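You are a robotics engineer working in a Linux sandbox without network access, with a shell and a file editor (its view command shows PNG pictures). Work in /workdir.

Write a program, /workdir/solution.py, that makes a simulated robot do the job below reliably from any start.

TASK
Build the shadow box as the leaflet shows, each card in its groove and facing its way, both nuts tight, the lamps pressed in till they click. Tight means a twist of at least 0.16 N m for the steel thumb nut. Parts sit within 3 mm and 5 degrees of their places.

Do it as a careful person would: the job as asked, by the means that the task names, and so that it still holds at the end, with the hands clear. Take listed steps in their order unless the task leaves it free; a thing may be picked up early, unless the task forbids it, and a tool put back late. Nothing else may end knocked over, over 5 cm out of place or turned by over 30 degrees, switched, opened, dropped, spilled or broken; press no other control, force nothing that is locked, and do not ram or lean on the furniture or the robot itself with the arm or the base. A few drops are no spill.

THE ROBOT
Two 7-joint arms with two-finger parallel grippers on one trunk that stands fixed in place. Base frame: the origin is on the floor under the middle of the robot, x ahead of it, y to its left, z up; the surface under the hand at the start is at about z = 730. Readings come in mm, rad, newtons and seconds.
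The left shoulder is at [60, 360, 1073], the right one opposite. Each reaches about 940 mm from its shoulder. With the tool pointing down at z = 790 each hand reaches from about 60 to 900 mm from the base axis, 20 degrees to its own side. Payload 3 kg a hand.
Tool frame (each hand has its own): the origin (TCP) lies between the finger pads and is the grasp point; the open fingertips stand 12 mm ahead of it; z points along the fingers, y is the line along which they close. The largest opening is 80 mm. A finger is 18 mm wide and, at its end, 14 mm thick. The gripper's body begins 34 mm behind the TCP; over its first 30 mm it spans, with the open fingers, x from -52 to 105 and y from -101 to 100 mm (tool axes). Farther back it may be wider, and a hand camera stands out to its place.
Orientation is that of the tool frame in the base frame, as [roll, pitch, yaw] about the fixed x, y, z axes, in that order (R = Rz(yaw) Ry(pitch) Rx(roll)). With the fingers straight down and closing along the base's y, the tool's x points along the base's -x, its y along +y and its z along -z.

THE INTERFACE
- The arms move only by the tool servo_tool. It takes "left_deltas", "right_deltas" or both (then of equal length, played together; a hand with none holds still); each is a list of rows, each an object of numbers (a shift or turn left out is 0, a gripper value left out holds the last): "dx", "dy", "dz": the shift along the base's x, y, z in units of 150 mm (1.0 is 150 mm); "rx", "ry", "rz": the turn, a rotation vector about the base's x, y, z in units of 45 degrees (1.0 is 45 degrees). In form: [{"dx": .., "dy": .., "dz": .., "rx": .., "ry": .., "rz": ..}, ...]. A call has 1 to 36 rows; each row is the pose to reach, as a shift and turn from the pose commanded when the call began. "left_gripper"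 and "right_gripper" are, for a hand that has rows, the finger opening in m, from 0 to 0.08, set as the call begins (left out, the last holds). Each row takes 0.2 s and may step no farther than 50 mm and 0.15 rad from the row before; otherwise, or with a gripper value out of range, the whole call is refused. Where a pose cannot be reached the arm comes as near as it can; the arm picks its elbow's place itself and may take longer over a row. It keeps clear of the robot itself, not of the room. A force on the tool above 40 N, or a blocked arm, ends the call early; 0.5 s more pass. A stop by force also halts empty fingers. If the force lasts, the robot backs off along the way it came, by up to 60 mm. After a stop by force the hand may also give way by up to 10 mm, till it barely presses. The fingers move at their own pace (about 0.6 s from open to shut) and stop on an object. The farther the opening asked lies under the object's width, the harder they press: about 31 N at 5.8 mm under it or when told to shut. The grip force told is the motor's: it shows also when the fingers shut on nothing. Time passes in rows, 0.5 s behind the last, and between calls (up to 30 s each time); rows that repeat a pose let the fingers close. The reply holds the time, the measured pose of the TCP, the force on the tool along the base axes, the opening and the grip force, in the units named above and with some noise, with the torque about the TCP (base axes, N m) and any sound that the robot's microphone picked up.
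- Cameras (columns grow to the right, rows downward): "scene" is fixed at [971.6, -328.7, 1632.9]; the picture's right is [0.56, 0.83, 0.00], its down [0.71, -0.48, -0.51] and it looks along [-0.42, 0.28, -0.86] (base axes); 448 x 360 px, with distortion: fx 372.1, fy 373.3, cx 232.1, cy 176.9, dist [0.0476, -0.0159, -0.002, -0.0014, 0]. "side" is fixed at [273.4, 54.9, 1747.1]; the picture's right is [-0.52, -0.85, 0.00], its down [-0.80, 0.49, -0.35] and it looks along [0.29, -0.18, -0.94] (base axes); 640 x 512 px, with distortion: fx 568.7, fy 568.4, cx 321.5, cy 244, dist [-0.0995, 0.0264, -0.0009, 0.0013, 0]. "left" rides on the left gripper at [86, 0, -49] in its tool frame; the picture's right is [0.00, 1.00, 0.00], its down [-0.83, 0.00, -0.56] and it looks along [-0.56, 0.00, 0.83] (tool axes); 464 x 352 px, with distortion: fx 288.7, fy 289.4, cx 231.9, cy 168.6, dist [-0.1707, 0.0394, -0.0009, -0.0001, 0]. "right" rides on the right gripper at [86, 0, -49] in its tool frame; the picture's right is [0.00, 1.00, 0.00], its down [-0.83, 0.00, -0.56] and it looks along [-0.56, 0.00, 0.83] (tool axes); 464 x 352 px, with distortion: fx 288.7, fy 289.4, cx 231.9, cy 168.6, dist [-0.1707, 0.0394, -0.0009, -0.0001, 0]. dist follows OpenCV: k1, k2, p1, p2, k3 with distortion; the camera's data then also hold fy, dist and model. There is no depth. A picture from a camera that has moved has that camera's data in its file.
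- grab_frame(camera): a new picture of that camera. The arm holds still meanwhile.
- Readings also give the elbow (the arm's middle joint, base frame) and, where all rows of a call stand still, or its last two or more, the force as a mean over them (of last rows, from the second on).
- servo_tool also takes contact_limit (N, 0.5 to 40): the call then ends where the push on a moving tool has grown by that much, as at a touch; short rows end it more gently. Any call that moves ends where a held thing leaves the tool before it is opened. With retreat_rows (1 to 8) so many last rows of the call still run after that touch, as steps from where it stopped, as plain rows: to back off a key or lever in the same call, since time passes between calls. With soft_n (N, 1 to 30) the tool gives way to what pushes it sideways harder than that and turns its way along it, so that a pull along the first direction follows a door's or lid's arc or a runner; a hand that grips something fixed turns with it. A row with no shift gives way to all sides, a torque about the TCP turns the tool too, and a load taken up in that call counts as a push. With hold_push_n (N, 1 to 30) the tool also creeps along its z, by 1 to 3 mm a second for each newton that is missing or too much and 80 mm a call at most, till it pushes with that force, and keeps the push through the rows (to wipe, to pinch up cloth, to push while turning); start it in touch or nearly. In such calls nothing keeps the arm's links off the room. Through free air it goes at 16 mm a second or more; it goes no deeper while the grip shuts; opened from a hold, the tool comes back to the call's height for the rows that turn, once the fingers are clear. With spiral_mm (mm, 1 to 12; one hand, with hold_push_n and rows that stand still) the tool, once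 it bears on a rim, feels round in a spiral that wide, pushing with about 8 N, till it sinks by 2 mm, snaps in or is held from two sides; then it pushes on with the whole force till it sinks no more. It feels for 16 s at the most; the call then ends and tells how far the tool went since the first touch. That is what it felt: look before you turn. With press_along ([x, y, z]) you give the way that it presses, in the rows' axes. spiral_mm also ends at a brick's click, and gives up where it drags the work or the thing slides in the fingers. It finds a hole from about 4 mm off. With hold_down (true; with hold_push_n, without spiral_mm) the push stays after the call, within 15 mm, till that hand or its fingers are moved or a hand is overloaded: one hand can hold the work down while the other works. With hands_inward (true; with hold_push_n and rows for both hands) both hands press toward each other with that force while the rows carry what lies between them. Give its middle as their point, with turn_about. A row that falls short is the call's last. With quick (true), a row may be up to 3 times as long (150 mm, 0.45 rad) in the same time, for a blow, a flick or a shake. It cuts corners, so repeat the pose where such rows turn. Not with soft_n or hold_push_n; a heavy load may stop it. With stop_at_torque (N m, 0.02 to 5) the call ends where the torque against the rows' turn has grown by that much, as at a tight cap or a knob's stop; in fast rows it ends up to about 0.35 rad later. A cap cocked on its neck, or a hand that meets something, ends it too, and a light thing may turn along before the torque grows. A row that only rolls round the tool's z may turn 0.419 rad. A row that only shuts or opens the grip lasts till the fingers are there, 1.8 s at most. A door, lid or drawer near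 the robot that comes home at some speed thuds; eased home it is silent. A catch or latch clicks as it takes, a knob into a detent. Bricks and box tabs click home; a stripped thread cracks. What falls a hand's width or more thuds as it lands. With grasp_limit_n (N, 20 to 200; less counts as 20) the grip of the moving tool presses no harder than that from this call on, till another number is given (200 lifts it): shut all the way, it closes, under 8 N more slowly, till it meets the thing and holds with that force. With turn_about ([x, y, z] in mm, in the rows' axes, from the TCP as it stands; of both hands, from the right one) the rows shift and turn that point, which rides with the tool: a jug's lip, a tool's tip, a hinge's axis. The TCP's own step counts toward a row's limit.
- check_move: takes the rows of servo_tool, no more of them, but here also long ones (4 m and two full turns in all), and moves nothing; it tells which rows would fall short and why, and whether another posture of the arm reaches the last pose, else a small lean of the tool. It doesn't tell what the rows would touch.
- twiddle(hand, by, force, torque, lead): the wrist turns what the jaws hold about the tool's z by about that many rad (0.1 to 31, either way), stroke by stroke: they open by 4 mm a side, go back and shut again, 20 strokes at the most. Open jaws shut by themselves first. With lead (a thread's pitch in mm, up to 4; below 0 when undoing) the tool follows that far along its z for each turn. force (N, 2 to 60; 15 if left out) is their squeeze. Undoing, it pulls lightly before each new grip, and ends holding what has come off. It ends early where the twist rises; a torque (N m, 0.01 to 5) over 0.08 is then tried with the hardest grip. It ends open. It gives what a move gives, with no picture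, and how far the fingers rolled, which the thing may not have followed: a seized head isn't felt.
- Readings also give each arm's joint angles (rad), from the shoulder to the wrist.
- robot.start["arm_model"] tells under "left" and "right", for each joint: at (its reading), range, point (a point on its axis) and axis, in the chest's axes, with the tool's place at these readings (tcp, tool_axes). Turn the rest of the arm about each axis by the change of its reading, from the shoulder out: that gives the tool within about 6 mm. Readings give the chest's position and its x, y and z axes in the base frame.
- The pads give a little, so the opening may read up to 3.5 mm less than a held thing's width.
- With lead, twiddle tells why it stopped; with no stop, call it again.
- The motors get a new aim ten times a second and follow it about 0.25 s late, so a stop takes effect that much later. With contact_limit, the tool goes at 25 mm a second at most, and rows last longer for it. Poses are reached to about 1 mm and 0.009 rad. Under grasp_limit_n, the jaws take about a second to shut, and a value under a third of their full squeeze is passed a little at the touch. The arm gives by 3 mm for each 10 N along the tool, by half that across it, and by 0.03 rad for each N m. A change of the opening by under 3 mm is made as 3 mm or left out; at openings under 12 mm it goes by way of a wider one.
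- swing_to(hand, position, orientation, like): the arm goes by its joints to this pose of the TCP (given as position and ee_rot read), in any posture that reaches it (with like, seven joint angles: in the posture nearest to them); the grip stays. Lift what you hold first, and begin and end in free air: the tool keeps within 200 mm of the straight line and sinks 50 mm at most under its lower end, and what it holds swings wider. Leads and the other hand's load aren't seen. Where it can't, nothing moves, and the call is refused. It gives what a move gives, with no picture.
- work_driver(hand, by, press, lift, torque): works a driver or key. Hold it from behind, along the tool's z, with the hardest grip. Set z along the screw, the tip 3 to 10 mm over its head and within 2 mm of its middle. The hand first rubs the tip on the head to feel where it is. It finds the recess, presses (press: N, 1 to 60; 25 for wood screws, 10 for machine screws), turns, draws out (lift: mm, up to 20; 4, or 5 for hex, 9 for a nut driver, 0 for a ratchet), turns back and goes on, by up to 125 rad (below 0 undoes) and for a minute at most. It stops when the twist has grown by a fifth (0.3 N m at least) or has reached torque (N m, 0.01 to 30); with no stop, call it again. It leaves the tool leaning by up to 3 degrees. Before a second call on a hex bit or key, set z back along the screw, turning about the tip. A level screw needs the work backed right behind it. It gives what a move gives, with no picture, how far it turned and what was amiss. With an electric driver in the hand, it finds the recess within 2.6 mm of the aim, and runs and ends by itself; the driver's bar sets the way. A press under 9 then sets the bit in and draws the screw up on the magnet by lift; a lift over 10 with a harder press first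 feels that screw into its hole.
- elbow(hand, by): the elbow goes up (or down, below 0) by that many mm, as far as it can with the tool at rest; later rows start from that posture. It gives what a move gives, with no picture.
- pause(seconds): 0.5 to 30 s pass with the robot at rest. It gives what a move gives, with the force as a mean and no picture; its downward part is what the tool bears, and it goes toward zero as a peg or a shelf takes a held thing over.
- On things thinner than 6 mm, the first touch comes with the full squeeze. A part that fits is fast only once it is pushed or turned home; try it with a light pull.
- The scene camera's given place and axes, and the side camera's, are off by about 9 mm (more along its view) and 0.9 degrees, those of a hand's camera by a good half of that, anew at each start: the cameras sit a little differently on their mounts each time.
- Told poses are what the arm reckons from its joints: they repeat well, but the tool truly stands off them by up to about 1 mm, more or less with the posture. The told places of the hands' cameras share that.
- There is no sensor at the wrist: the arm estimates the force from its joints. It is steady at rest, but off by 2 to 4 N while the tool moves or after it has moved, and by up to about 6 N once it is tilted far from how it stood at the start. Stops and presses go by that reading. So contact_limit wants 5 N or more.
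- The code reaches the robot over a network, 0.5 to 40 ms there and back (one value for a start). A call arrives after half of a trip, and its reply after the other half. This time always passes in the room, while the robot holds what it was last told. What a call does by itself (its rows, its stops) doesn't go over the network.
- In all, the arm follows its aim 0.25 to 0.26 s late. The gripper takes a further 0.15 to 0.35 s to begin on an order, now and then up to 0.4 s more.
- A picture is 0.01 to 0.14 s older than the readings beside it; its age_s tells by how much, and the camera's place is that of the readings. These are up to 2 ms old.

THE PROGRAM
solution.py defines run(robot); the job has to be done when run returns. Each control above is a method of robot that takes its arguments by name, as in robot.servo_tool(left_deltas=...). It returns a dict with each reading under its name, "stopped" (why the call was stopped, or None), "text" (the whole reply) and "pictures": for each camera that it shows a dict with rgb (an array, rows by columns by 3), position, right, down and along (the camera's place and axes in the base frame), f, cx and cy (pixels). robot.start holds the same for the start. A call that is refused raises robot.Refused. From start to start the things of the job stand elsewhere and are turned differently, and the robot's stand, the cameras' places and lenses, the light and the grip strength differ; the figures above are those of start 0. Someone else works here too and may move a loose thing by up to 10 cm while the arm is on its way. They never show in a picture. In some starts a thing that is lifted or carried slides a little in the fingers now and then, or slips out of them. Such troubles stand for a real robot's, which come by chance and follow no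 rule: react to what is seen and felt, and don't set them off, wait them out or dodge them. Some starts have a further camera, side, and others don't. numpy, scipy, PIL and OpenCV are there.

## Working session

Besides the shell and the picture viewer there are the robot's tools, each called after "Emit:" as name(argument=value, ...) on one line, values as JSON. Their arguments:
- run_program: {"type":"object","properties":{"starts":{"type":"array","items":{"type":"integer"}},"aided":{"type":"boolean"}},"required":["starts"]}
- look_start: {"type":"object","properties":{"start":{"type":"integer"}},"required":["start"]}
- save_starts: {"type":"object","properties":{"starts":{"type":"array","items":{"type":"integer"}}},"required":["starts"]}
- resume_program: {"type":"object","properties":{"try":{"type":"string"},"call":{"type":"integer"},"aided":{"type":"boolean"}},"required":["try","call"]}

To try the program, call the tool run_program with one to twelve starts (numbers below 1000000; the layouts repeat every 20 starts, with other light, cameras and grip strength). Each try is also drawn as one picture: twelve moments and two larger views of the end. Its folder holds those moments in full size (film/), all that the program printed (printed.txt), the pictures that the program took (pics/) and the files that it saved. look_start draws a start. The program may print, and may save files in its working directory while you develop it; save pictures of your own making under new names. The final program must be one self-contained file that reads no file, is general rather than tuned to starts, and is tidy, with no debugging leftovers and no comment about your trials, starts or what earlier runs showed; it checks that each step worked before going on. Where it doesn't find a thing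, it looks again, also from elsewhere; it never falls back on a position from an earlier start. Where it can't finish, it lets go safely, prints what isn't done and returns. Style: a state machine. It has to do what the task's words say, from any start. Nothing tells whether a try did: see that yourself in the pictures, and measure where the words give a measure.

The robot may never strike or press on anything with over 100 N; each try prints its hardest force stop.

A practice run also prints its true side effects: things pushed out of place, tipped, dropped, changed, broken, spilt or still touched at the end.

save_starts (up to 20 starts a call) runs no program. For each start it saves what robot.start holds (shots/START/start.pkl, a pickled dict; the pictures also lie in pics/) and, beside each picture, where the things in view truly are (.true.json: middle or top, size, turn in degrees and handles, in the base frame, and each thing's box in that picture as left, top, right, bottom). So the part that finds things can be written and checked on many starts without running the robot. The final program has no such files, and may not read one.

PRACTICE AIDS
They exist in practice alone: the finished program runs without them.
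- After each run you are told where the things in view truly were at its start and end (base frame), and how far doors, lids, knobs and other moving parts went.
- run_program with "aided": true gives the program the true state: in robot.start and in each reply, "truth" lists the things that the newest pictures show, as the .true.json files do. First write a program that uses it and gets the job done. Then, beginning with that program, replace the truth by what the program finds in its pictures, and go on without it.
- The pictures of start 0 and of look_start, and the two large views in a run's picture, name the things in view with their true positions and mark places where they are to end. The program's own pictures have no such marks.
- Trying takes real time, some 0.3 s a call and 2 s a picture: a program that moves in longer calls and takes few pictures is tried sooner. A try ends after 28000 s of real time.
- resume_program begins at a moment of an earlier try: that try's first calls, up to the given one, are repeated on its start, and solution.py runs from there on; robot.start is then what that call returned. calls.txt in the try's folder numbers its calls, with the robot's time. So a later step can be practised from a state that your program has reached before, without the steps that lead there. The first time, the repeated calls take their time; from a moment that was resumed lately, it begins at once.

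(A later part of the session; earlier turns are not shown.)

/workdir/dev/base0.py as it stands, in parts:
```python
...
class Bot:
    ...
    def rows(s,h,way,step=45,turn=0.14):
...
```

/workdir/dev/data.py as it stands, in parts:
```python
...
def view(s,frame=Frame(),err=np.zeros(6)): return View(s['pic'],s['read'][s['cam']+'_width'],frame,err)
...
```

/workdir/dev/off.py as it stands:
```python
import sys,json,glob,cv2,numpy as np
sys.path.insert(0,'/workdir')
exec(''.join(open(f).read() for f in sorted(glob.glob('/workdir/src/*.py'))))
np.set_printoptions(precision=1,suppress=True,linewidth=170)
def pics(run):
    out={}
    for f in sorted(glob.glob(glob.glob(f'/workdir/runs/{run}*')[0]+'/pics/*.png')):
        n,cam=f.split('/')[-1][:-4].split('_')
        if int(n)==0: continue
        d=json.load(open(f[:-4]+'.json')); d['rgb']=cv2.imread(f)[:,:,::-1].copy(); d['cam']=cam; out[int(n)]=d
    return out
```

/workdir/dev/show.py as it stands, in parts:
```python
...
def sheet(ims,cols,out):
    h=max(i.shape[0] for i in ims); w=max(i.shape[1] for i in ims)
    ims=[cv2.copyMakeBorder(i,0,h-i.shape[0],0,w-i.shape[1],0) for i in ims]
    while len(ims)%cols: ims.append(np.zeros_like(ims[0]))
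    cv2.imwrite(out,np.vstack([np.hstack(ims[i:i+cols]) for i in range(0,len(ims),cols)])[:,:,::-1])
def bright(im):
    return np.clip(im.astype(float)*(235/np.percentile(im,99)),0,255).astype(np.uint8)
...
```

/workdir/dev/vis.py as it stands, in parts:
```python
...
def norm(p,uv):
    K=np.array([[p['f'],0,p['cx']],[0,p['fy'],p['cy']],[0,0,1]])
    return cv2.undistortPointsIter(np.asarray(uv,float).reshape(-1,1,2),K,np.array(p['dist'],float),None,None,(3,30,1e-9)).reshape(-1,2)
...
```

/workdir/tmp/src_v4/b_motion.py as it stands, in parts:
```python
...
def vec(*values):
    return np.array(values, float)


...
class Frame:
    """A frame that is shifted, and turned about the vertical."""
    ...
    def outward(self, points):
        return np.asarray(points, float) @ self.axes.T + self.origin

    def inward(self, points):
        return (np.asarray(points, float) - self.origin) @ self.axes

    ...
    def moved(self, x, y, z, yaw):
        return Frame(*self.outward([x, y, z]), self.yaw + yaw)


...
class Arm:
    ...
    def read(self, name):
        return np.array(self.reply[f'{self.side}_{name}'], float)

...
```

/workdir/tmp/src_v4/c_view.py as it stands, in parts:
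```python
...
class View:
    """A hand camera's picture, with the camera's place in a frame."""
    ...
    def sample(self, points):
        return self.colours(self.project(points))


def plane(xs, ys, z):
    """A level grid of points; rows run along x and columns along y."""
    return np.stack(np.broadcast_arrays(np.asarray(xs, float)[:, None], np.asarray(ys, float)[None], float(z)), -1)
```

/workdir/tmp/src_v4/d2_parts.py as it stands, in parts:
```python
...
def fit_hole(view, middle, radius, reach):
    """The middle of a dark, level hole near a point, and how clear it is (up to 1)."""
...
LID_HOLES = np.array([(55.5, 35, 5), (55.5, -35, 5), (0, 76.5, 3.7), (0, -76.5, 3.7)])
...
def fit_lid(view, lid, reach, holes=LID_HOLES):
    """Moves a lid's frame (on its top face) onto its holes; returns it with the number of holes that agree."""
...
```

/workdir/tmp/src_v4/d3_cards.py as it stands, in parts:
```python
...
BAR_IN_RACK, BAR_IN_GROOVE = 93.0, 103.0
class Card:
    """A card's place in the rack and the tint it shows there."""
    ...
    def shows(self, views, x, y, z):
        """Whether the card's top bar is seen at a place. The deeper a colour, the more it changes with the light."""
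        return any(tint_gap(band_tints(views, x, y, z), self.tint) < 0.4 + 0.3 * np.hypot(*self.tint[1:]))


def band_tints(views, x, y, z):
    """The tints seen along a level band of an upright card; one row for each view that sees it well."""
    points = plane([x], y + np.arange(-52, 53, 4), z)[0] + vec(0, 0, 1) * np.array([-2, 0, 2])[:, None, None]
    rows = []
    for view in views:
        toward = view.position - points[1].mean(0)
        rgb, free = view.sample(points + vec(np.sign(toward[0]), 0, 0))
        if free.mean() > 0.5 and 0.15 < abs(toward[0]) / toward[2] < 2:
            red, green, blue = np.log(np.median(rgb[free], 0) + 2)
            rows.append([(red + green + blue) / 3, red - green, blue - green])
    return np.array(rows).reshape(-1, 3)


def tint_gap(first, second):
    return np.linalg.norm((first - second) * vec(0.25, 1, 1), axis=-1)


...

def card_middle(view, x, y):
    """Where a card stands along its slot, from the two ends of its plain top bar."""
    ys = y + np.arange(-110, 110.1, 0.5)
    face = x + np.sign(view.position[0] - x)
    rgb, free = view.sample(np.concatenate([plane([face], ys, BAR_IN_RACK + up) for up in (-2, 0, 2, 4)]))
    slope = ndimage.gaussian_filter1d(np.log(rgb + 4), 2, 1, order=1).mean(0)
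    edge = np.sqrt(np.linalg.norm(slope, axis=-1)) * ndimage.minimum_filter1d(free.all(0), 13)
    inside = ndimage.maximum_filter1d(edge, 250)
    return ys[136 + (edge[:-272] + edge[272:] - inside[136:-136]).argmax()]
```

Emit:
run_program(starts=[215,231,200,203,207,212], aided=true)

```text
start 215: the program ran to its end; ended at 189 s after 150 calls; force stops 0; side effects: none; picture: runs/024_start215/film.png
truly, at the start (base frame, mm): clear pane middle [625.0, 310.0, 789.0], turned -90.0 degrees; white scene card middle [517.0, 310.0, 789.0], turned -90.0 degrees; red scene card middle [445.0, 310.0, 789.0], turned -90.0 degrees; green scene card middle [661.0, 310.0, 789.0], turned -90.0 degrees; teal scene card middle [553.0, 310.0, 789.0], turned -90.0 degrees; grey scene card middle [481.0, 310.0, 789.0], turned -90.0 degrees; gold scene card middle [589.0, 310.0, 789.0], turned -90.0 degrees; blue scene card middle [697.0, 310.0, 789.0], turned -90.0 degrees; shadow box lid middle [648.0, -120.0, 751.0], turned -90.0 degrees; steel thumb nut middle [423.0, -33.0, 745.0], turned -179.0 degrees; push-in lamp middle [543.0, -173.0, 750.0], turned 168.0 degrees; steel thumb nut middle [695.0, 64.0, 745.0], turned 31.0 degrees; push-in lamp middle [423.0, 98.0, 750.0], turned -112.0 degrees; shadow box case middle [588.0, 95.0, 803.0], turned -90.0 degrees
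truly, at the end (base frame, mm): clear pane middle [625.0, 310.0, 789.0], turned -90.0 degrees; white scene card middle [517.0, 310.0, 789.0], turned -90.0 degrees; red scene card middle [445.0, 310.0, 789.0], turned -90.0 degrees; green scene card middle [661.0, 310.0, 789.0], turned -90.0 degrees; teal scene card middle [553.0, 310.0, 789.0], turned -90.0 degrees; grey scene card middle [481.0, 310.0, 789.0], turned -90.0 degrees; gold scene card middle [589.0, 310.0, 789.0], turned -90.0 degrees; blue scene card middle [697.0, 310.0, 789.0], turned -90.0 degrees; shadow box lid middle [648.0, -120.0, 751.0], turned -90.0 degrees; steel thumb nut middle [423.0, -33.0, 745.0], turned -179.0 degrees; push-in lamp middle [543.0, -173.0, 750.0], turned 168.0 degrees; steel thumb nut middle [695.0, 64.0, 745.0], turned 31.0 degrees; push-in lamp middle [423.0, 98.0, 750.0], turned -112.0 degrees; shadow box case middle [588.0, 95.0, 803.0], turned -90.0 degrees; shadow box project board middle [677.0, 95.0, 749.0], turned -90.0 degrees; shadow box leaflet middle [856.0, 95.0, 872.0], turned -90.0 degrees

start 231: the program ran to its end; ended at 177 s after 148 calls; force stops 0; side effects: none; picture: runs/024_start231/film.png
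truly, at the start (base frame, mm): clear pane middle [525.0, 110.0, 789.0], turned -90.0 degrees; white scene card middle [417.0, 110.0, 789.0], turned -90.0 degrees; red scene card middle [345.0, 110.0, 789.0], turned -90.0 degrees; green scene card middle [561.0, 110.0, 789.0], turned -90.0 degrees; teal scene card middle [453.0, 110.0, 789.0], turned -90.0 degrees; grey scene card middle [381.0, 110.0, 789.0], turned -90.0 degrees; gold scene card middle [489.0, 110.0, 789.0], turned -90.0 degrees; blue scene card middle [597.0, 110.0, 789.0], turned -90.0 degrees; shadow box lid middle [548.0, -320.0, 751.0], turned -90.0 degrees; steel thumb nut middle [619.0, -158.0, 745.0], turned 79.0 degrees; push-in lamp middle [327.0, -300.0, 750.0], turned -87.0 degrees; steel thumb nut middle [371.0, -22.0, 745.0], turned -178.0 degrees; push-in lamp middle [424.0, -293.0, 750.0], turned 175.0 degrees; shadow box case middle [488.0, -105.0, 803.0], turned -90.0 degrees; shadow box leaflet middle [756.0, -105.0, 872.0], turned -90.0 degrees; shadow box project board middle [577.0, -105.0, 749.0], turned -90.0 degrees
truly, at the end (base frame, mm): clear pane middle [525.0, 110.0, 789.0], turned -90.0 degrees; white scene card middle [417.0, 110.0, 789.0], turned -90.0 degrees; red scene card middle [345.0, 110.0, 789.0], turned -90.0 degrees; green scene card middle [561.0, 110.0, 789.0], turned -90.0 degrees; teal scene card middle [453.0, 110.0, 789.0], turned -90.0 degrees; grey scene card middle [381.0, 110.0, 789.0], turned -90.0 degrees; gold scene card middle [489.0, 110.0, 789.0], turned -90.0 degrees; blue scene card middle [597.0, 110.0, 789.0], turned -90.0 degrees; shadow box lid middle [548.0, -320.0, 751.0], turned -90.0 degrees; steel thumb nut middle [619.0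, -158.0, 745.0], turned 79.0 degrees; push-in lamp middle [327.0, -300.0, 750.0], turned -87.0 degrees; steel thumb nut middle [371.0, -22.0, 745.0], turned -178.0 degrees; push-in lamp middle [424.0, -293.0, 750.0], turned 175.0 degrees; shadow box case middle [488.0, -105.0, 803.0], turned -90.0 degrees; shadow box project board middle [577.0, -105.0, 749.0], turned -90.0 degrees; shadow box leaflet middle [756.0, -105.0, 872.0], turned -90.0 degrees

start 200: the program ran to its end; ended at 180 s after 149 calls; force stops 0; side effects: none; picture: runs/024_start200/film.png
truly, at the start (base frame, mm): clear pane middle [675.0, 160.0, 789.0], turned -90.0 degrees; white scene card middle [567.0, 160.0, 789.0], turned -90.0 degrees; red scene card middle [495.0, 160.0, 789.0], turned -90.0 degrees; green scene card middle [711.0, 160.0, 789.0], turned -90.0 degrees; teal scene card middle [603.0, 160.0, 789.0], turned -90.0 degrees; grey scene card middle [531.0, 160.0, 789.0], turned -90.0 degrees; gold scene card middle [639.0, 160.0, 789.0], turned -90.0 degrees; blue scene card middle [747.0, 160.0, 789.0], turned -90.0 degrees; shadow box lid middle [668.0, -305.0, 751.0], turned 5.0 degrees; steel thumb nut middle [508.0, -328.0, 745.0], turned -26.0 degrees; push-in lamp middle [747.0, -115.0, 750.0], turned 135.0 degrees; steel thumb nut middle [499.0, -65.0, 745.0], turned -123.0 degrees; push-in lamp middle [472.0, -270.0, 750.0], turned -122.0 degrees; shadow box case middle [638.0, -55.0, 803.0], turned -90.0 degrees
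truly, at the end (base frame, mm): clear pane middle [675.0, 160.0, 789.0], turned -90.0 degrees; white scene card middle [567.0, 160.0, 789.0], turned -90.0 degrees; red scene card middle [495.0, 160.0, 789.0], turned -90.0 degrees; green scene card middle [711.0, 160.0, 789.0], turned -90.0 degrees; teal scene card middle [603.0, 160.0, 789.0], turned -90.0 degrees; grey scene card middle [531.0, 160.0, 789.0], turned -90.0 degrees; gold scene card middle [639.0, 160.0, 789.0], turned -90.0 degrees; blue scene card middle [747.0, 160.0, 789.0], turned -90.0 degrees; shadow box lid middle [668.0, -305.0, 751.0], turned 5.0 degrees; steel thumb nut middle [508.0, -328.0, 745.0], turned -26.0 degrees; push-in lamp middle [747.0, -115.0, 750.0], turned 135.0 degrees; steel thumb nut middle [499.0, -65.0, 745.0], turned -123.0 degrees; push-in lamp middle [472.0, -270.0, 750.0], turned -122.0 degrees; shadow box case middle [638.0, -55.0, 803.0], turned -90.0 degrees; shadow box project board middle [727.0, -55.0, 749.0], turned -90.0 degrees; shadow box leaflet middle [906.0, -55.0, 872.0], turned -90.0 degrees

start 203: the program ran to its end; ended at 173 s after 148 calls; force stops 0; side effects: none; picture: runs/024_start203/film.png
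truly, at the start (base frame, mm): clear pane middle [575.0, 160.0, 789.0], turned -90.0 degrees; white scene card middle [467.0, 160.0, 789.0], turned -90.0 degrees; red scene card middle [395.0, 160.0, 789.0], turned -90.0 degrees; green scene card middle [611.0, 160.0, 789.0], turned -90.0 degrees; teal scene card middle [503.0, 160.0, 789.0], turned -90.0 degrees; grey scene card middle [431.0, 160.0, 789.0], turned -90.0 degrees; gold scene card middle [539.0, 160.0, 789.0], turned -90.0 degrees; blue scene card middle [647.0, 160.0, 789.0], turned -90.0 degrees; shadow box lid middle [598.0, -270.0, 751.0], turned -90.0 degrees; steel thumb nut middle [369.0, -213.0, 745.0], turned 142.0 degrees; push-in lamp middle [485.0, -299.0, 750.0], turned -15.0 degrees; steel thumb nut middle [379.0, -99.0, 745.0], turned -11.0 degrees; push-in lamp middle [471.0, -336.0, 750.0], turned 100.0 degrees; orange peg stamp middle [704.0, -412.0, 758.0], turned -90.0 degrees; shadow box leaflet middle [806.0, -55.0, 872.0], turned -90.0 degrees; shadow box case middle [538.0, -55.0, 803.0], turned -90.0 degrees
truly, at the end (base frame, mm): clear pane middle [575.0, 160.0, 789.0], turned -90.0 degrees; white scene card middle [467.0, 160.0, 789.0], turned -90.0 degrees; red scene card middle [395.0, 160.0, 789.0], turned -90.0 degrees; green scene card middle [611.0, 160.0, 789.0], turned -90.0 degrees; teal scene card middle [503.0, 160.0, 789.0], turned -90.0 degrees; grey scene card middle [431.0, 160.0, 789.0], turned -90.0 degrees; gold scene card middle [539.0, 160.0, 789.0], turned -90.0 degrees; blue scene card middle [647.0, 160.0, 789.0], turned -90.0 degrees; shadow box lid middle [598.0, -270.0, 751.0], turned -90.0 degrees; steel thumb nut middle [369.0, -213.0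, 745.0], turned 142.0 degrees; push-in lamp middle [485.0, -299.0, 750.0], turned -15.0 degrees; steel thumb nut middle [379.0, -99.0, 745.0], turned -11.0 degrees; push-in lamp middle [471.0, -336.0, 750.0], turned 100.0 degrees; shadow box case middle [538.0, -55.0, 803.0], turned -90.0 degrees; shadow box project board middle [627.0, -55.0, 749.0], turned -90.0 degrees; shadow box leaflet middle [806.0, -55.0, 872.0], turned -90.0 degrees

start 207: the program ran to its end; ended at 179 s after 149 calls; force stops 0; side effects: none; picture: runs/024_start207/film.png
truly, at the start (base frame, mm): clear pane middle [575.0, 210.0, 789.0], turned -90.0 degrees; white scene card middle [467.0, 210.0, 789.0], turned -90.0 degrees; red scene card middle [395.0, 210.0, 789.0], turned -90.0 degrees; green scene card middle [611.0, 210.0, 789.0], turned -90.0 degrees; teal scene card middle [503.0, 210.0, 789.0], turned -90.0 degrees; grey scene card middle [431.0, 210.0, 789.0], turned -90.0 degrees; gold scene card middle [539.0, 210.0, 789.0], turned -90.0 degrees; blue scene card middle [647.0, 210.0, 789.0], turned -90.0 degrees; shadow box lid middle [598.0, -220.0, 751.0], turned -90.0 degrees; steel thumb nut middle [420.0, 25.0, 745.0], turned 174.0 degrees; push-in lamp middle [425.0, -193.0, 750.0], turned -106.0 degrees; steel thumb nut middle [387.0, -257.0, 745.0], turned 58.0 degrees; push-in lamp middle [384.0, -206.0, 750.0], turned -113.0 degrees; shadow box leaflet middle [806.0, -5.0, 872.0], turned -90.0 degrees; shadow box case middle [538.0, -5.0, 803.0], turned -90.0 degrees; orange peg stamp middle [704.0, -362.0, 758.0], turned -90.0 degrees
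truly, at the end (base frame, mm): clear pane middle [575.0, 210.0, 789.0], turned -90.0 degrees; white scene card middle [467.0, 210.0, 789.0], turned -90.0 degrees; red scene card middle [395.0, 210.0, 789.0], turned -90.0 degrees; green scene card middle [611.0, 210.0, 789.0], turned -90.0 degrees; teal scene card middle [503.0, 210.0, 789.0], turned -90.0 degrees; grey scene card middle [431.0, 210.0, 789.0], turned -90.0 degrees; gold scene card middle [539.0, 210.0, 789.0], turned -90.0 degrees; blue scene card middle [647.0, 210.0, 789.0], turned -90.0 degrees; shadow box lid middle [598.0, -220.0, 751.0], turned -90.0 degrees; steel thumb nut middle [420.0, 25.0, 745.0], turned 174.0 degrees; push-in lamp middle [425.0, -193.0, 750.0], turned -106.0 degrees; steel thumb nut middle [387.0, -257.0, 745.0], turned 58.0 degrees; push-in lamp middle [384.0, -206.0, 750.0], turned -113.0 degrees; shadow box case middle [538.0, -5.0, 803.0], turned -90.0 degrees; shadow box project board middle [627.0, -5.0, 749.0], turned -90.0 degrees; shadow box leaflet middle [806.0, -5.0, 872.0], turned -90.0 degrees

start 212: the program ran to its end; ended at 179 s after 148 calls; force stops 0; side effects: none; picture: runs/024_start212/film.png
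truly, at the start (base frame, mm): clear pane middle [575.0, 210.0, 789.0], turned -90.0 degrees; white scene card middle [467.0, 210.0, 789.0], turned -90.0 degrees; red scene card middle [395.0, 210.0, 789.0], turned -90.0 degrees; green scene card middle [611.0, 210.0, 789.0], turned -90.0 degrees; teal scene card middle [503.0, 210.0, 789.0], turned -90.0 degrees; grey scene card middle [431.0, 210.0, 789.0], turned -90.0 degrees; gold scene card middle [539.0, 210.0, 789.0], turned -90.0 degrees; blue scene card middle [647.0, 210.0, 789.0], turned -90.0 degrees; shadow box lid middle [598.0, -220.0, 751.0], turned -90.0 degrees; steel thumb nut middle [492.0, -226.0, 745.0], turned -96.0 degrees; push-in lamp middle [374.0, -91.0, 750.0], turned 138.0 degrees; steel thumb nut middle [428.0, -143.0, 745.0], turned 111.0 degrees; push-in lamp middle [369.0, -35.0, 750.0], turned -170.0 degrees; shadow box case middle [538.0, -5.0, 803.0], turned -90.0 degrees; shadow box project board middle [627.0, -5.0, 749.0], turned -90.0 degrees; shadow box leaflet middle [806.0, -5.0, 872.0], turned -90.0 degrees
truly, at the end (base frame, mm): clear pane middle [575.0, 210.0, 789.0], turned -90.0 degrees; white scene card middle [467.0, 210.0, 789.0], turned -90.0 degrees; red scene card middle [395.0, 210.0, 789.0], turned -90.0 degrees; green scene card middle [611.0, 210.0, 789.0], turned -90.0 degrees; teal scene card middle [503.0, 210.0, 789.0], turned -90.0 degrees; grey scene card middle [431.0, 210.0, 789.0], turned -90.0 degrees; gold scene card middle [539.0, 210.0, 789.0], turned -90.0 degrees; blue scene card middle [647.0, 210.0, 789.0], turned -90.0 degrees; shadow box lid middle [598.0, -220.0, 751.0], turned -90.0 degrees; steel thumb nut middle [492.0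, -226.0, 745.0], turned -96.0 degrees; push-in lamp middle [374.0, -91.0, 750.0], turned 138.0 degrees; steel thumb nut middle [428.0, -143.0, 745.0], turned 111.0 degrees; push-in lamp middle [369.0, -35.0, 750.0], turned -170.0 degrees; shadow box case middle [538.0, -5.0, 803.0], turned -90.0 degrees; shadow box project board middle [627.0, -5.0, 749.0], turned -90.0 degrees; shadow box leaflet middle [806.0, -5.0, 872.0], turned -90.0 degrees
```

```bash
cd /workdir; cat > tmp/u3.py <<'E'
exec(open('/workdir/dev/off.py').read())
import pickle
sys.path.insert(0,'/workdir/dev'); from show import sheet,bright
def load():
    D=[]
    for run in sorted(glob.glob('/workdir/runs/024_*')):
        b=pickle.load(open(run+'/job.pkl','rb')); A={s:(Frame(*f),vec(*e)) for s,(f,e) in zip(('right','left'),b['arms'])}
        for s in pickle.load(open(run+'/shots.pkl','rb')):
            if s['name'][:5] in('card_','hover'):
                D.append(dict(run=run[-3:],name=s['name'],cam=s['cam'],v=View(s['pic'],s['read'][s['cam']+'_width'],*A[s['cam']]),b=b,truth=s['truth'],frame=A[s['cam']][0]))
    return D
if __name__=='__main__':
    D=load(); ims=[]
    for d in D:
        if d['name'][:5]=='hover':
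            lid=Frame(*d['b']['lid']); f,n=fit_lid(d['v'],lid,3)
            t=[t for t in d['truth'] if 'lid' in t['name']]
            print(d['run'],d['name'],n,lid.inward(f.origin),round(f.yaw-lid.yaw,1),[round(fit_hole(d['v'],lid.outward([x,y,0]),r,3)[1],2) for x,y,r in LID_HOLES],t and lid.inward(d['frame'].inward(t[0]['centre'])),
                  [fit_lid(d['v'],lid.moved(0,dy,0,0),3)[1] for dy in (-35,-20,-10,-6,6,10,20,35)])
            if len(ims)<2: ims.append(bright(d['v'].rgb))
    for d in D:
        if d['run']=='215' and d['cam']=='left' and d['name'] in('card_white card_105','card_pane_55','card_pane_80','card_blue card_105'): ims.append(bright(d['v'].rgb))
    sheet(ims,3,'/workdir/tmp/a.png')
E
python3 tmp/u3.py
```

```text
200 hover_90 3 [-0.3 -0.3  0. ] -0.1 [np.float32(0.0), np.float32(0.96), np.float32(0.94), np.float32(0.25)] [1.  2.  5.2] [0, 0, 0, np.int64(2), 0, 0, 0, 0]
200 hover_-90 2 [ 1.2 -0.1  0. ] -0.2 [np.float32(0.85), np.float32(0.06), np.float32(0.0), np.float32(0.82)] [1.  2.  5.2] [0, 0, 0, np.int64(1), 0, 0, 0, 0]
203 hover_90 3 [-0.9  0.5  0. ] 0.0 [np.float32(0.0), np.float32(0.8), np.float32(0.93), np.float32(0.99)] [-0.5  1.   6.5] [0, 0, 0, 0, np.int64(2), 0, 0, 0]
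203 hover_-90 3 [-0.4 -0.2  0. ] -0.1 [np.float32(0.68), np.float32(0.0), np.float32(0.99), np.float32(0.89)] [-0.5  1.   6.5] [0, 0, 0, np.int64(1), 0, 0, 0, 0]
207 hover_90 3 [-0.3  0.9  0. ] 0.0 [np.float32(0.0), np.float32(0.83), np.float32(0.96), np.float32(0.98)] [-0.3  0.5  6.4] [0, 0, 0, 0, np.int64(2), 0, 0, 0]
207 hover_-90 3 [ 0.2 -0.1  0. ] 0.1 [np.float32(0.7), np.float32(0.0), np.float32(0.97), np.float32(0.92)] [-0.3  0.5  6.4] [0, 0, 0, np.int64(1), np.int64(1), 0, 0, 0]
212 hover_90 2 [-0.6  0.9  0. ] 0.1 [np.float32(0.0), np.float32(0.81), np.float32(0.98), np.float32(0.0)] [ 0.2 -1.4  6.4] [0, 0, 0, 0, np.int64(2), 0, 0, 0]
212 hover_-90 3 [-0.7 -0.1  0. ] 0.0 [np.float32(0.68), np.float32(0.0), np.float32(0.5), np.float32(0.96)] [ 0.2 -1.4  6.4] [0, 0, 0, np.int64(1), 0, 0, 0, 0]
215 hover_90 3 [-0.7 -0.1  0. ] -0.0 [np.float32(0.1), np.float32(0.84), np.float32(0.92), np.float32(0.99)] [-0.3 -1.5  6.6] [0, 0, 0, np.int64(1), 0, 0, 0, 0]
215 hover_-90 3 [ 0.2 -0.   0. ] -0.2 [np.float32(0.65), np.float32(0.0), np.float32(0.99), np.float32(0.89)] [-0.3 -1.5  6.6] [0, 0, 0, np.int64(1), 0, 0, 0, 0]
231 hover_90 3 [-0.1  1.3  0. ] 0.1 [np.float32(0.0), np.float32(0.81), np.float32(0.94), np.float32(0.99)] [ 2.2 -1.3  6.3] [0, 0, 0, 0, np.int64(3), 0, 0, 0]
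231 hover_-90 4 [0.5 0.5 0. ] 0.2 [np.float32(0.68), np.float32(0.28), np.float32(0.99), np.float32(0.92)] [ 2.2 -1.3  6.3] [0, 0, 0, np.int64(1), np.int64(1), 0, 0, 0]
```

View /workdir/tmp/a.png

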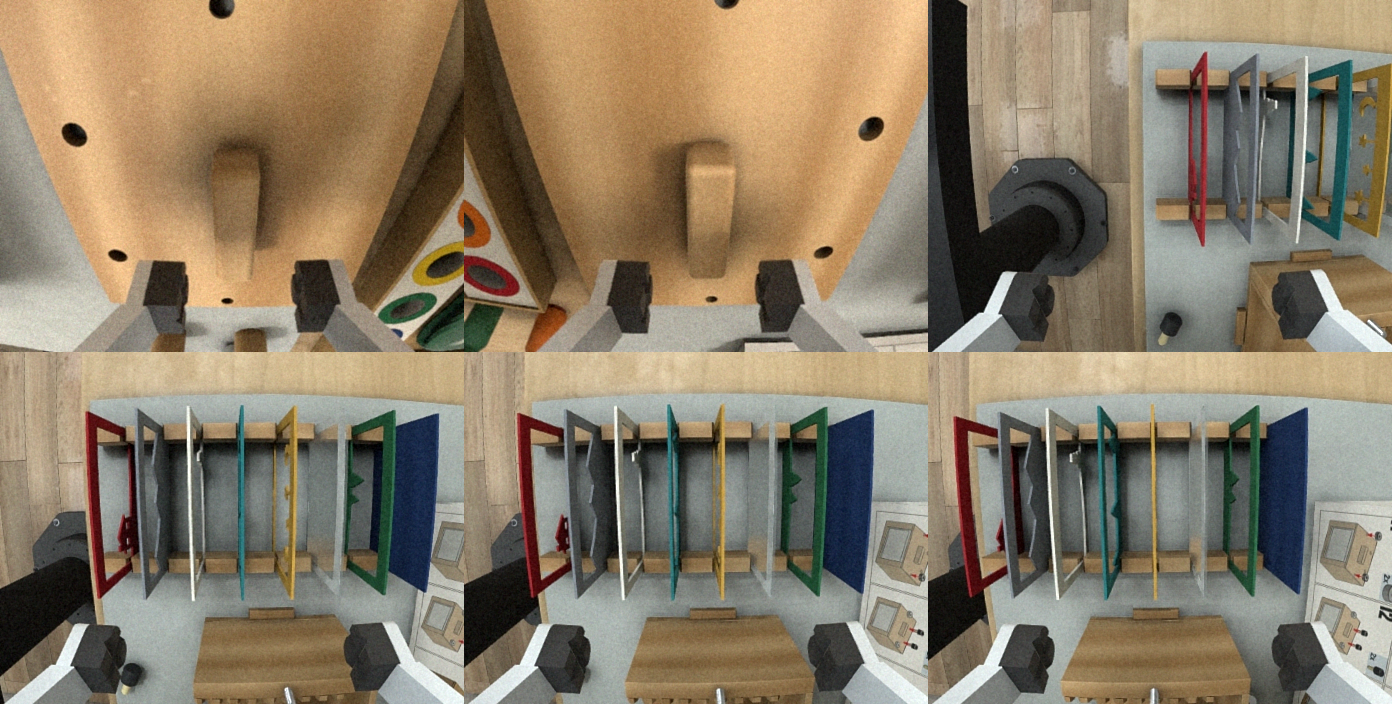

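```bash
cd /workdir; cat > tmp/u4.py <<'E'
exec(open('/workdir/tmp/u3.py').read().split("if __name__")[0])
import collections
def cm(view,x,y,zs=np.arange(72,99,3),sig=2,pw=.5,inner=0):
    ys = y + np.arange(-110, 110.1, 0.5)
    face = x + np.sign(view.position[0] - x)
    rgb, free = view.sample(np.concatenate([plane([face], ys, z) for z in zs]))
    slope = ndimage.gaussian_filter1d(np.log(rgb + 4), sig, 1, order=1)
    slope[...,0]-=slope[...,1]; slope[...,2]-=slope[...,1]; slope[...,1]*=.5
    n=np.linalg.norm(slope,axis=-1)
    edge=np.sqrt(np.percentile(n,40,axis=0) if inner&1 else np.linalg.norm(slope.mean(0),axis=-1))* ndimage.minimum_filter1d(free.all(0), 13)
    top=np.sqrt(np.linalg.norm(slope[zs>=90].mean(0),axis=-1))
    inside = ndimage.maximum_filter1d(top, 250)
    s=(np.sqrt(edge[:-272]*edge[272:])*2 if inner&2 else edge[:-272]+edge[272:]) - inside[136:-136]*pw
    k=s.argmax()
    return ys[136+k],s[k]
D=[d for d in load() if d['name'][:4]=='card']
def test(tag,f):
    E=collections.defaultdict(list); S=collections.defaultdict(list); N=[]
    for d in D:
        name=d['name'].split('_')[1]; x=d['b']['cards'][name][0]
        t=[t for t in d['truth'] if name.split()[0] in t['name'] and ('card' in t['name'] or 'pane' in t['name'])]
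        ty=d['frame'].inward(t[0]['centre'])[1] if t else 215
        for off in (0,20,-20):
            y,s=f(d['v'],x,215+off); E[name].append(y-ty); S[name].append(s)
        if name=='red card': N.append(f(d['v'],x-20,215)[1])
    print(tag,' '.join(f"{k[:4]} {np.mean(np.abs(E[k])>4):.2f}/{np.median(np.abs(E[k])):.1f}/{np.min(S[k]):.2f}" for k in E),'absent',round(max(N),2))
test('old',lambda v,x,y:(card_middle(v,x,y),0))
for inner in (0,2,3):
  for zs in (np.arange(91,98,2),np.arange(72,99,3),np.arange(50,99,3)):
    for pw in (0.5,1):
        test(f'i{inner} z{zs[0]} pw{pw}',lambda v,x,y:cm(v,x,y,zs,2,pw,inner))
E
python3 tmp/u4.py
```

```text
old red  0.03/0.7/0.00 grey 0.10/0.7/0.00 whit 0.19/1.0/0.00 pane 0.39/2.2/0.00 teal 0.00/1.0/0.00 gold 0.00/1.1/0.00 gree 0.00/0.9/0.00 blue 0.00/0.7/0.00 absent 0
i0 z91 pw0.5 red  0.00/0.8/0.33 grey 0.10/0.9/0.08 whit 0.53/5.9/0.07 pane 0.64/7.4/-0.02 teal 0.00/1.0/0.32 gold 0.00/1.1/0.29 gree 0.00/0.9/0.31 blue 0.00/1.0/0.32 absent 0.32
i0 z91 pw1 red  0.00/0.8/0.16 grey 0.06/0.9/0.03 whit 0.42/1.9/0.03 pane 0.62/6.3/-0.23 teal 0.00/1.0/0.25 gold 0.00/1.1/0.23 gree 0.00/0.9/0.24 blue 0.00/0.8/0.24 absent 0.17
i0 z72 pw0.5 red  0.00/0.8/0.34 grey 0.13/1.0/0.15 whit 0.68/9.8/0.13 pane 0.69/8.4/-0.06 teal 0.00/1.1/0.29 gold 0.00/1.2/0.28 gree 0.00/1.1/0.30 blue 0.00/0.8/0.33 absent 0.29
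i0 z72 pw1 red  0.00/0.8/0.17 grey 0.13/1.0/0.08 whit 0.58/9.5/0.09 pane 0.69/8.4/-0.26 teal 0.00/1.1/0.20 gold 0.00/1.2/0.21 gree 0.00/1.1/0.25 blue 0.00/0.8/0.28 absent 0.07
i0 z50 pw0.5 red  0.00/0.8/0.34 grey 0.14/1.1/0.11 whit 0.86/10.6/0.14 pane 0.69/8.3/-0.06 teal 0.00/1.0/0.33 gold 0.00/1.1/0.30 gree 0.00/0.9/0.32 blue 0.00/0.8/0.33 absent 0.21
i0 z50 pw1 red  0.00/0.8/0.16 grey 0.14/1.1/0.04 whit 0.53/9.2/0.08 pane 0.67/8.2/-0.26 teal 0.00/1.0/0.27 gold 0.00/1.1/0.25 gree 0.00/0.9/0.26 blue 0.00/0.8/0.25 absent 0.08
i2 z91 pw0.5 red  0.14/1.3/-0.08 grey 0.19/1.3/0.02 whit 0.42/1.9/0.02 pane 0.72/8.4/-0.21 teal 0.17/1.2/-0.04 gold 0.17/1.2/-0.03 gree 0.17/1.1/-0.04 blue 0.17/1.2/-0.04 absent 0.16
i2 z91 pw1 red  0.00/1.1/-0.19 grey 0.17/1.2/-0.08 whit 0.33/1.5/-0.05 pane 0.69/6.9/-0.42 teal 0.00/1.1/-0.13 gold 0.06/1.2/-0.10 gree 0.00/1.1/-0.11 blue 0.00/0.8/-0.10 absent 0.04
i2 z72 pw0.5 red  0.19/1.3/-0.04 grey 0.24/1.4/0.12 whit 0.74/10.0/0.05 pane 0.72/10.2/-0.20 teal 0.17/1.2/0.17 gold 0.22/1.3/0.14 gree 0.17/1.2/0.18 blue 0.17/1.2/-0.02 absent 0.17
i2 z72 pw1 red  0.14/1.3/-0.18 grey 0.24/1.4/0.03 whit 0.64/9.5/-0.04 pane 0.72/8.4/-0.39 teal 0.17/1.2/-0.03 gold 0.17/1.3/-0.03 gree 0.17/1.2/-0.01 blue 0.00/0.8/-0.11 absent 0.06
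i2 z50 pw0.5 red  0.22/1.3/-0.06 grey 0.25/1.4/0.08 whit 0.81/10.6/0.07 pane 0.72/8.6/-0.20 teal 0.17/1.2/0.12 gold 0.22/1.3/0.09 gree 0.17/1.2/0.14 blue 0.17/1.2/-0.05 absent 0.14
i2 z50 pw1 red  0.03/1.1/-0.17 grey 0.25/1.4/-0.01 whit 0.57/9.5/-0.03 pane 0.72/8.6/-0.40 teal 0.17/1.2/-0.07 gold 0.22/1.3/-0.08 gree 0.17/1.2/-0.05 blue 0.00/1.0/-0.10 absent 0.01
i3 z91 pw0.5 red  0.14/1.3/-0.08 grey 0.24/1.3/0.03 whit 0.47/2.2/0.03 pane 0.72/7.2/-0.21 teal 0.17/1.2/-0.04 gold 0.17/1.1/-0.04 gree 0.17/1.4/-0.03 blue 0.17/1.2/-0.02 absent 0.17
i3 z91 pw1 red  0.01/1.1/-0.19 grey 0.17/1.2/-0.08 whit 0.42/1.6/-0.05 pane 0.69/6.9/-0.42 teal 0.00/1.1/-0.13 gold 0.06/1.1/-0.10 gree 0.00/1.4/-0.11 blue 0.06/0.8/-0.10 absent 0.04
i3 z72 pw0.5 red  0.19/1.3/-0.04 grey 0.24/1.4/0.07 whit 0.61/9.5/0.07 pane 0.69/10.4/-0.20 teal 0.17/1.5/0.14 gold 0.17/1.3/0.11 gree 0.17/1.2/0.14 blue 0.17/1.2/0.00 absent 0.15
i3 z72 pw1 red  0.17/1.3/-0.18 grey 0.19/1.4/-0.05 whit 0.50/5.6/-0.03 pane 0.69/10.2/-0.39 teal 0.17/1.5/-0.07 gold 0.17/1.3/-0.06 gree 0.17/1.2/-0.06 blue 0.00/0.8/-0.11 absent 0.03
i3 z50 pw0.5 red  0.19/1.3/-0.04 grey 0.22/1.4/0.04 whit 0.58/9.5/0.08 pane 0.69/7.8/-0.20 teal 0.17/1.2/0.05 gold 0.22/1.3/0.04 gree 0.17/1.1/0.05 blue 0.11/1.0/-0.05 absent 0.13
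i3 z50 pw1 red  0.03/1.1/-0.17 grey 0.17/1.4/-0.08 whit 0.50/5.6/-0.03 pane 0.67/7.7/-0.40 teal 0.00/1.1/-0.12 gold 0.00/1.3/-0.10 gree 0.06/1.1/-0.11 blue 0.00/1.0/-0.10 absent 0.02
```

```bash
cd /workdir; cat > tmp/u5.py <<'E'
exec(open('/workdir/tmp/u3.py').read().split("if __name__")[0])
D=[d for d in load() if d['name'][:4]=='card']
ims=[]
for run,cam in (('215','left'),('200','right'),('207','left')):
  for name in ('white card','pane','grey card'):
    for b in (55,80,105):
        d=[d for d in D if d['run']==run and d['cam']==cam and d['name']==f'card_{name}_{b}'][0]
        v=d['v']; x=d['b']['cards'][name][0]
        ys=np.arange(115,315,.45); zs=np.arange(116,70,-.5)
        rgb,free=v.sample(np.stack(np.broadcast_arrays(x-1,ys[None],zs[:,None]),-1)); im=np.ascontiguousarray(bright(rgb)); im[~free]//=3
        ims.append(im)
sheet(ims,3,'/workdir/tmp/a.png')
E
python3 tmp/u5.py
```

```text
(no output)
```

View /workdir/tmp/a.png

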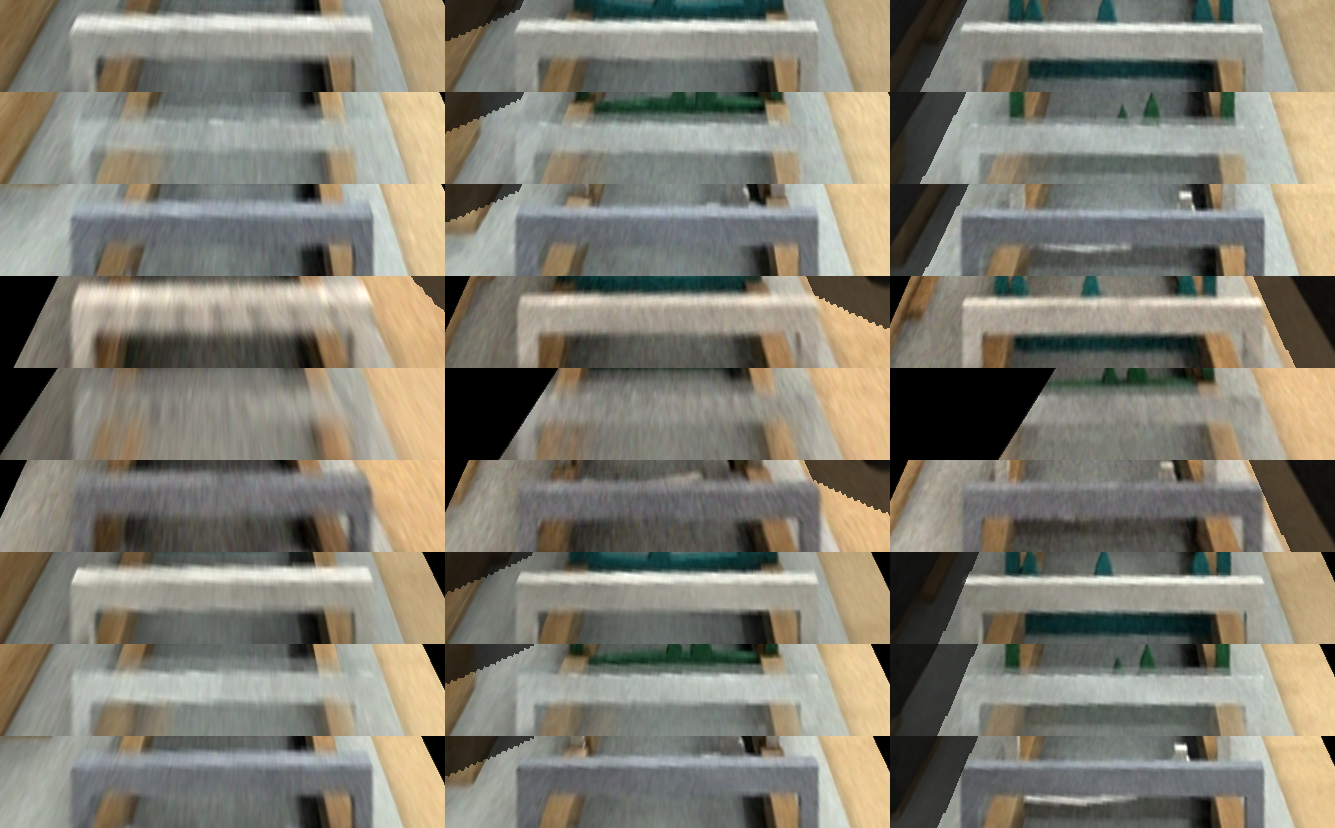

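```bash
cd /workdir; cat > tmp/u6.py <<'E'
exec(open('/workdir/tmp/u4.py').read().split("test('old'")[0])
def cm2(view,x,y,z0=60,cap=.2,wl=.5,wi=1,wo=1,fl=4):
    ys, zs = y + np.arange(-110, 110.1, 0.5), np.arange(z0, 97.1, 1.5)
    face = x + np.sign(view.position[0] - x)
    rgb, free = view.sample(np.concatenate([plane([face], ys, z) for z in zs]))
    c=np.log(cv2.GaussianBlur(rgb,(0,0),1.0)+4); t=np.stack([c.mean(-1)*wl,c[...,0]-c[...,1],c[...,2]-c[...,1]],-1)
    own=np.median(t[zs>=89][:,140:-140].reshape(-1,3),0)
    d=np.tanh(np.linalg.norm(t-own,axis=-1)/cap)
    d=np.where(free,d,.5)
    u=np.abs(np.arange(-74,74.1,.5))[None]; z=zs[:,None]+0*u
    side=(u>60)&(u<67)&(z>0); bar=(u<67)&(z>88); win=(u<58)&(u>58-fl)&(z<84); out=(u>69)&(u<=69+fl)&(z>0)
    k=(wi*win/win.sum()+wo*out/out.sum()-(wi+wo)*(side/side.sum())).astype(np.float32)
    s=cv2.matchTemplate(d.astype(np.float32),k,cv2.TM_CCORR)[0]/(wi+wo)
    return ys[148+s.argmax()],s.max()
if __name__=='__main__':
  for z0 in (75,60,40):
    for cap in (.1,.2,.35):
        for wl in (.5,1):
            test(f'z{z0} cap{cap} wl{wl}',lambda v,x,y:cm2(v,x,y,z0,cap,wl))
E
python3 tmp/u6.py
```

```text
z75 cap0.1 wl0.5 red  0.05/0.5/0.02 grey 0.00/0.7/0.41 whit 0.00/0.7/0.31 pane 0.03/1.0/0.17 teal 0.00/0.6/0.19 gold 0.00/0.6/0.31 gree 0.00/0.4/0.30 blue 0.11/0.6/0.09 absent 0.27
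z75 cap0.1 wl1 red  0.07/0.8/0.02 grey 0.00/0.7/0.16 whit 0.00/0.9/0.14 pane 0.07/1.3/0.11 teal 0.04/0.7/0.12 gold 0.00/0.6/0.20 gree 0.04/0.7/0.13 blue 0.30/0.8/0.08 absent 0.27
z75 cap0.2 wl0.5 red  0.03/0.5/0.05 grey 0.00/0.7/0.46 whit 0.00/0.5/0.33 pane 0.03/1.0/0.20 teal 0.00/0.5/0.43 gold 0.00/0.6/0.53 gree 0.00/0.4/0.54 blue 0.00/0.6/0.20 absent 0.28
z75 cap0.2 wl1 red  0.02/0.5/0.06 grey 0.00/0.8/0.39 whit 0.00/0.7/0.29 pane 0.03/1.2/0.16 teal 0.00/0.6/0.33 gold 0.00/0.4/0.44 gree 0.00/0.4/0.37 blue 0.04/0.7/0.13 absent 0.28
z75 cap0.35 wl0.5 red  0.02/0.6/0.12 grey 0.00/0.7/0.39 whit 0.00/0.9/0.31 pane 0.03/1.1/0.16 teal 0.00/0.6/0.60 gold 0.00/0.5/0.61 gree 0.00/0.6/0.66 blue 0.00/0.6/0.25 absent 0.25
z75 cap0.35 wl1 red  0.02/0.6/0.13 grey 0.00/0.8/0.39 whit 0.00/0.6/0.29 pane 0.03/1.1/0.15 teal 0.00/0.6/0.52 gold 0.00/0.4/0.55 gree 0.00/0.6/0.56 blue 0.00/0.7/0.21 absent 0.25
z60 cap0.1 wl0.5 red  0.03/0.5/0.03 grey 0.00/0.7/0.36 whit 0.04/1.0/0.29 pane 0.04/1.0/0.15 teal 0.00/0.5/0.17 gold 0.00/0.6/0.24 gree 0.00/0.4/0.28 blue 0.07/0.8/0.11 absent 0.25
z60 cap0.1 wl1 red  0.03/0.6/0.02 grey 0.00/0.7/0.20 whit 0.03/1.0/0.16 pane 0.08/1.1/0.07 teal 0.00/0.7/0.11 gold 0.00/0.6/0.14 gree 0.00/0.4/0.15 blue 0.19/0.9/0.08 absent 0.22
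z60 cap0.2 wl0.5 red  0.03/0.6/0.08 grey 0.00/0.7/0.43 whit 0.04/0.8/0.36 pane 0.03/0.9/0.19 teal 0.00/0.5/0.41 gold 0.00/0.5/0.45 gree 0.00/0.4/0.51 blue 0.00/0.7/0.22 absent 0.28
z60 cap0.2 wl1 red  0.02/0.6/0.06 grey 0.00/0.7/0.35 whit 0.05/1.0/0.27 pane 0.03/1.0/0.15 teal 0.00/0.5/0.30 gold 0.00/0.4/0.32 gree 0.00/0.4/0.36 blue 0.00/0.7/0.16 absent 0.25
z60 cap0.35 wl0.5 red  0.03/0.6/0.12 grey 0.00/0.6/0.40 whit 0.03/0.8/0.32 pane 0.03/1.0/0.15 teal 0.00/0.6/0.58 gold 0.00/0.4/0.54 gree 0.00/0.6/0.66 blue 0.00/0.6/0.29 absent 0.26
z60 cap0.35 wl1 red  0.02/0.7/0.12 grey 0.00/0.7/0.37 whit 0.05/1.0/0.31 pane 0.03/1.0/0.14 teal 0.00/0.6/0.49 gold 0.00/0.4/0.44 gree 0.00/0.6/0.54 blue 0.00/0.7/0.25 absent 0.23
z40 cap0.1 wl0.5 red  0.03/0.7/0.04 grey 0.00/0.7/0.22 whit 0.06/1.1/0.20 pane 0.05/0.9/0.17 teal 0.00/0.7/0.14 gold 0.00/0.4/0.19 gree 0.00/0.4/0.24 blue 0.00/1.0/0.10 absent 0.17
z40 cap0.1 wl1 red  0.03/0.7/0.03 grey 0.00/0.7/0.12 whit 0.10/1.4/0.09 pane 0.16/1.3/0.07 teal 0.02/0.7/0.08 gold 0.00/0.5/0.10 gree 0.00/0.4/0.12 blue 0.15/1.0/0.05 absent 0.17
z40 cap0.2 wl0.5 red  0.03/0.6/0.09 grey 0.00/0.7/0.27 whit 0.06/1.0/0.29 pane 0.03/1.0/0.21 teal 0.00/0.5/0.35 gold 0.00/0.4/0.38 gree 0.00/0.6/0.46 blue 0.00/0.8/0.20 absent 0.18
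z40 cap0.2 wl1 red  0.01/0.6/0.07 grey 0.00/0.7/0.19 whit 0.07/1.4/0.17 pane 0.05/1.1/0.13 teal 0.00/0.6/0.23 gold 0.00/0.4/0.25 gree 0.00/0.6/0.31 blue 0.00/0.8/0.13 absent 0.19
z40 cap0.35 wl0.5 red  0.00/0.6/0.17 grey 0.00/0.7/0.27 whit 0.05/0.9/0.30 pane 0.00/0.9/0.15 teal 0.00/0.6/0.50 gold 0.00/0.4/0.49 gree 0.00/0.6/0.62 blue 0.00/0.7/0.28 absent 0.16
z40 cap0.35 wl1 red  0.00/0.6/0.15 grey 0.00/0.7/0.21 whit 0.06/1.3/0.24 pane 0.04/1.1/0.11 teal 0.00/0.6/0.40 gold 0.00/0.4/0.36 gree 0.00/0.6/0.50 blue 0.00/0.8/0.22 absent 0.19
```

```bash
cd /workdir; python3 - <<'E'
import re
p='src/d3_cards.py'; s=open(p).read()
i=s.index('def card_middle')
s=s[:i]+'''def card_middle(views, x, y):
    """Where a card stands along its slot: its two side bars have the colour of its top bar, what flanks them has not."""
    ys, out = y + np.arange(-110, 110.1, 0.5), np.abs(np.arange(-74, 74.1, 0.5))
    bars, flanks = np.abs(out - 63.5) < 3.5, np.abs(np.abs(out - 63.5) - 7.5) < 2
    score = 0
    for view in views:
        face = x + np.sign(view.position[0] - x)
        rgb, free = view.sample(np.concatenate([plane([face], ys, BAR_IN_RACK + up) for up in range(-18, 3, 2)]))
        tints = tint_of(cv2.GaussianBlur(rgb, (0, 0), 1.0))
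        unlike = np.tanh(tint_gap(tints[:5], np.median(tints[-3:, 140:-140], (0, 1))) / 0.3)
        score += np.correlate(np.where(free[:5], unlike, 0.5).mean(0), flanks / flanks.sum() - bars / bars.sum())
    return ys[len(out) // 2 + score.argmax()]
'''
s=s.replace('''            red, green, blue = np.log(np.median(rgb[free], 0) + 2)
            rows.append([(red + green + blue) / 3, red - green, blue - green])
''','''            rows.append(tint_of(np.median(rgb[free], 0)))
''')
s=s.replace('''def band_tints(''','''def tint_of(rgb):
    red, green, blue = np.moveaxis(np.log(rgb + 2), -1, 0)
    return np.stack([(red + green + blue) / 3, red - green, blue - green], -1)


def band_tints(''')
open(p,'w').write(s)
E
cat > tmp/u7.py <<'E'
exec(open('/workdir/tmp/u3.py').read().split("if __name__")[0])
import collections
D=[d for d in load() if d['name'][:4]=='card']; G=collections.defaultdict(list)
for d in D: G[d['run'],d['cam'],d['name'].split('_')[1]].append(d)
E=collections.defaultdict(list); T=collections.defaultdict(list)
for (run,cam,name),ds in G.items():
    d=ds[0]; x,tint=d['b']['cards'][name][:2]
    t=[t for t in d['truth'] if name.split()[0] in t['name'] and ('card' in t['name'] or 'pane' in t['name'])]
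    ty=d['frame'].inward(t[0]['centre'])[1] if t else 215
    for off in (0,30,-30): E[name].append(card_middle([q['v'] for q in ds],x,215+off)-ty)
    c=Card(x,vec(*tint)); T[name].append(c.shows([q['v'] for q in ds],x,215,93))
for k in E: print(k,len(E[k]),round(np.median(np.abs(E[k])),1),np.sort(np.abs(E[k]))[-4:],all(T[k]))
# the old pictures of 215
P=pics('022_start215'); o,y,el,*_=pickle.load(open('/workdir/tmp/c215.pkl','rb'))
print([card_middle([View(P[n],80,Frame(*o,y),el)],-71.,215.) for n in (234,265,282,311,328,357,374,402,420,448,466)])
E
python3 tmp/u7.py
```

```text
red card 36 0.4 [1.9 2.8 2.8 2.8] True
grey card 36 0.7 [2.9 2.9 2.9 2.9] True
white card 36 0.6 [2.5 2.9 2.9 2.9] True
pane 36 0.8 [ 2.9  3.7  3.7 21.3] True
teal card 18 0.5 [1.9 2.7 2.7 2.7] True
gold card 18 0.4 [2.  2.8 2.8 2.8] True
green card 18 0.4 [2. 3. 3. 3.] True
blue card 18 0.3 [1.5 2.6 3.1 3.1] True
[np.float64(216.5), np.float64(217.0), np.float64(216.5), np.float64(214.0), np.float64(214.0), np.float64(213.5), np.float64(213.5), np.float64(212.5), np.float64(212.0), np.float64(207.0), np.float64(208.5)]
```

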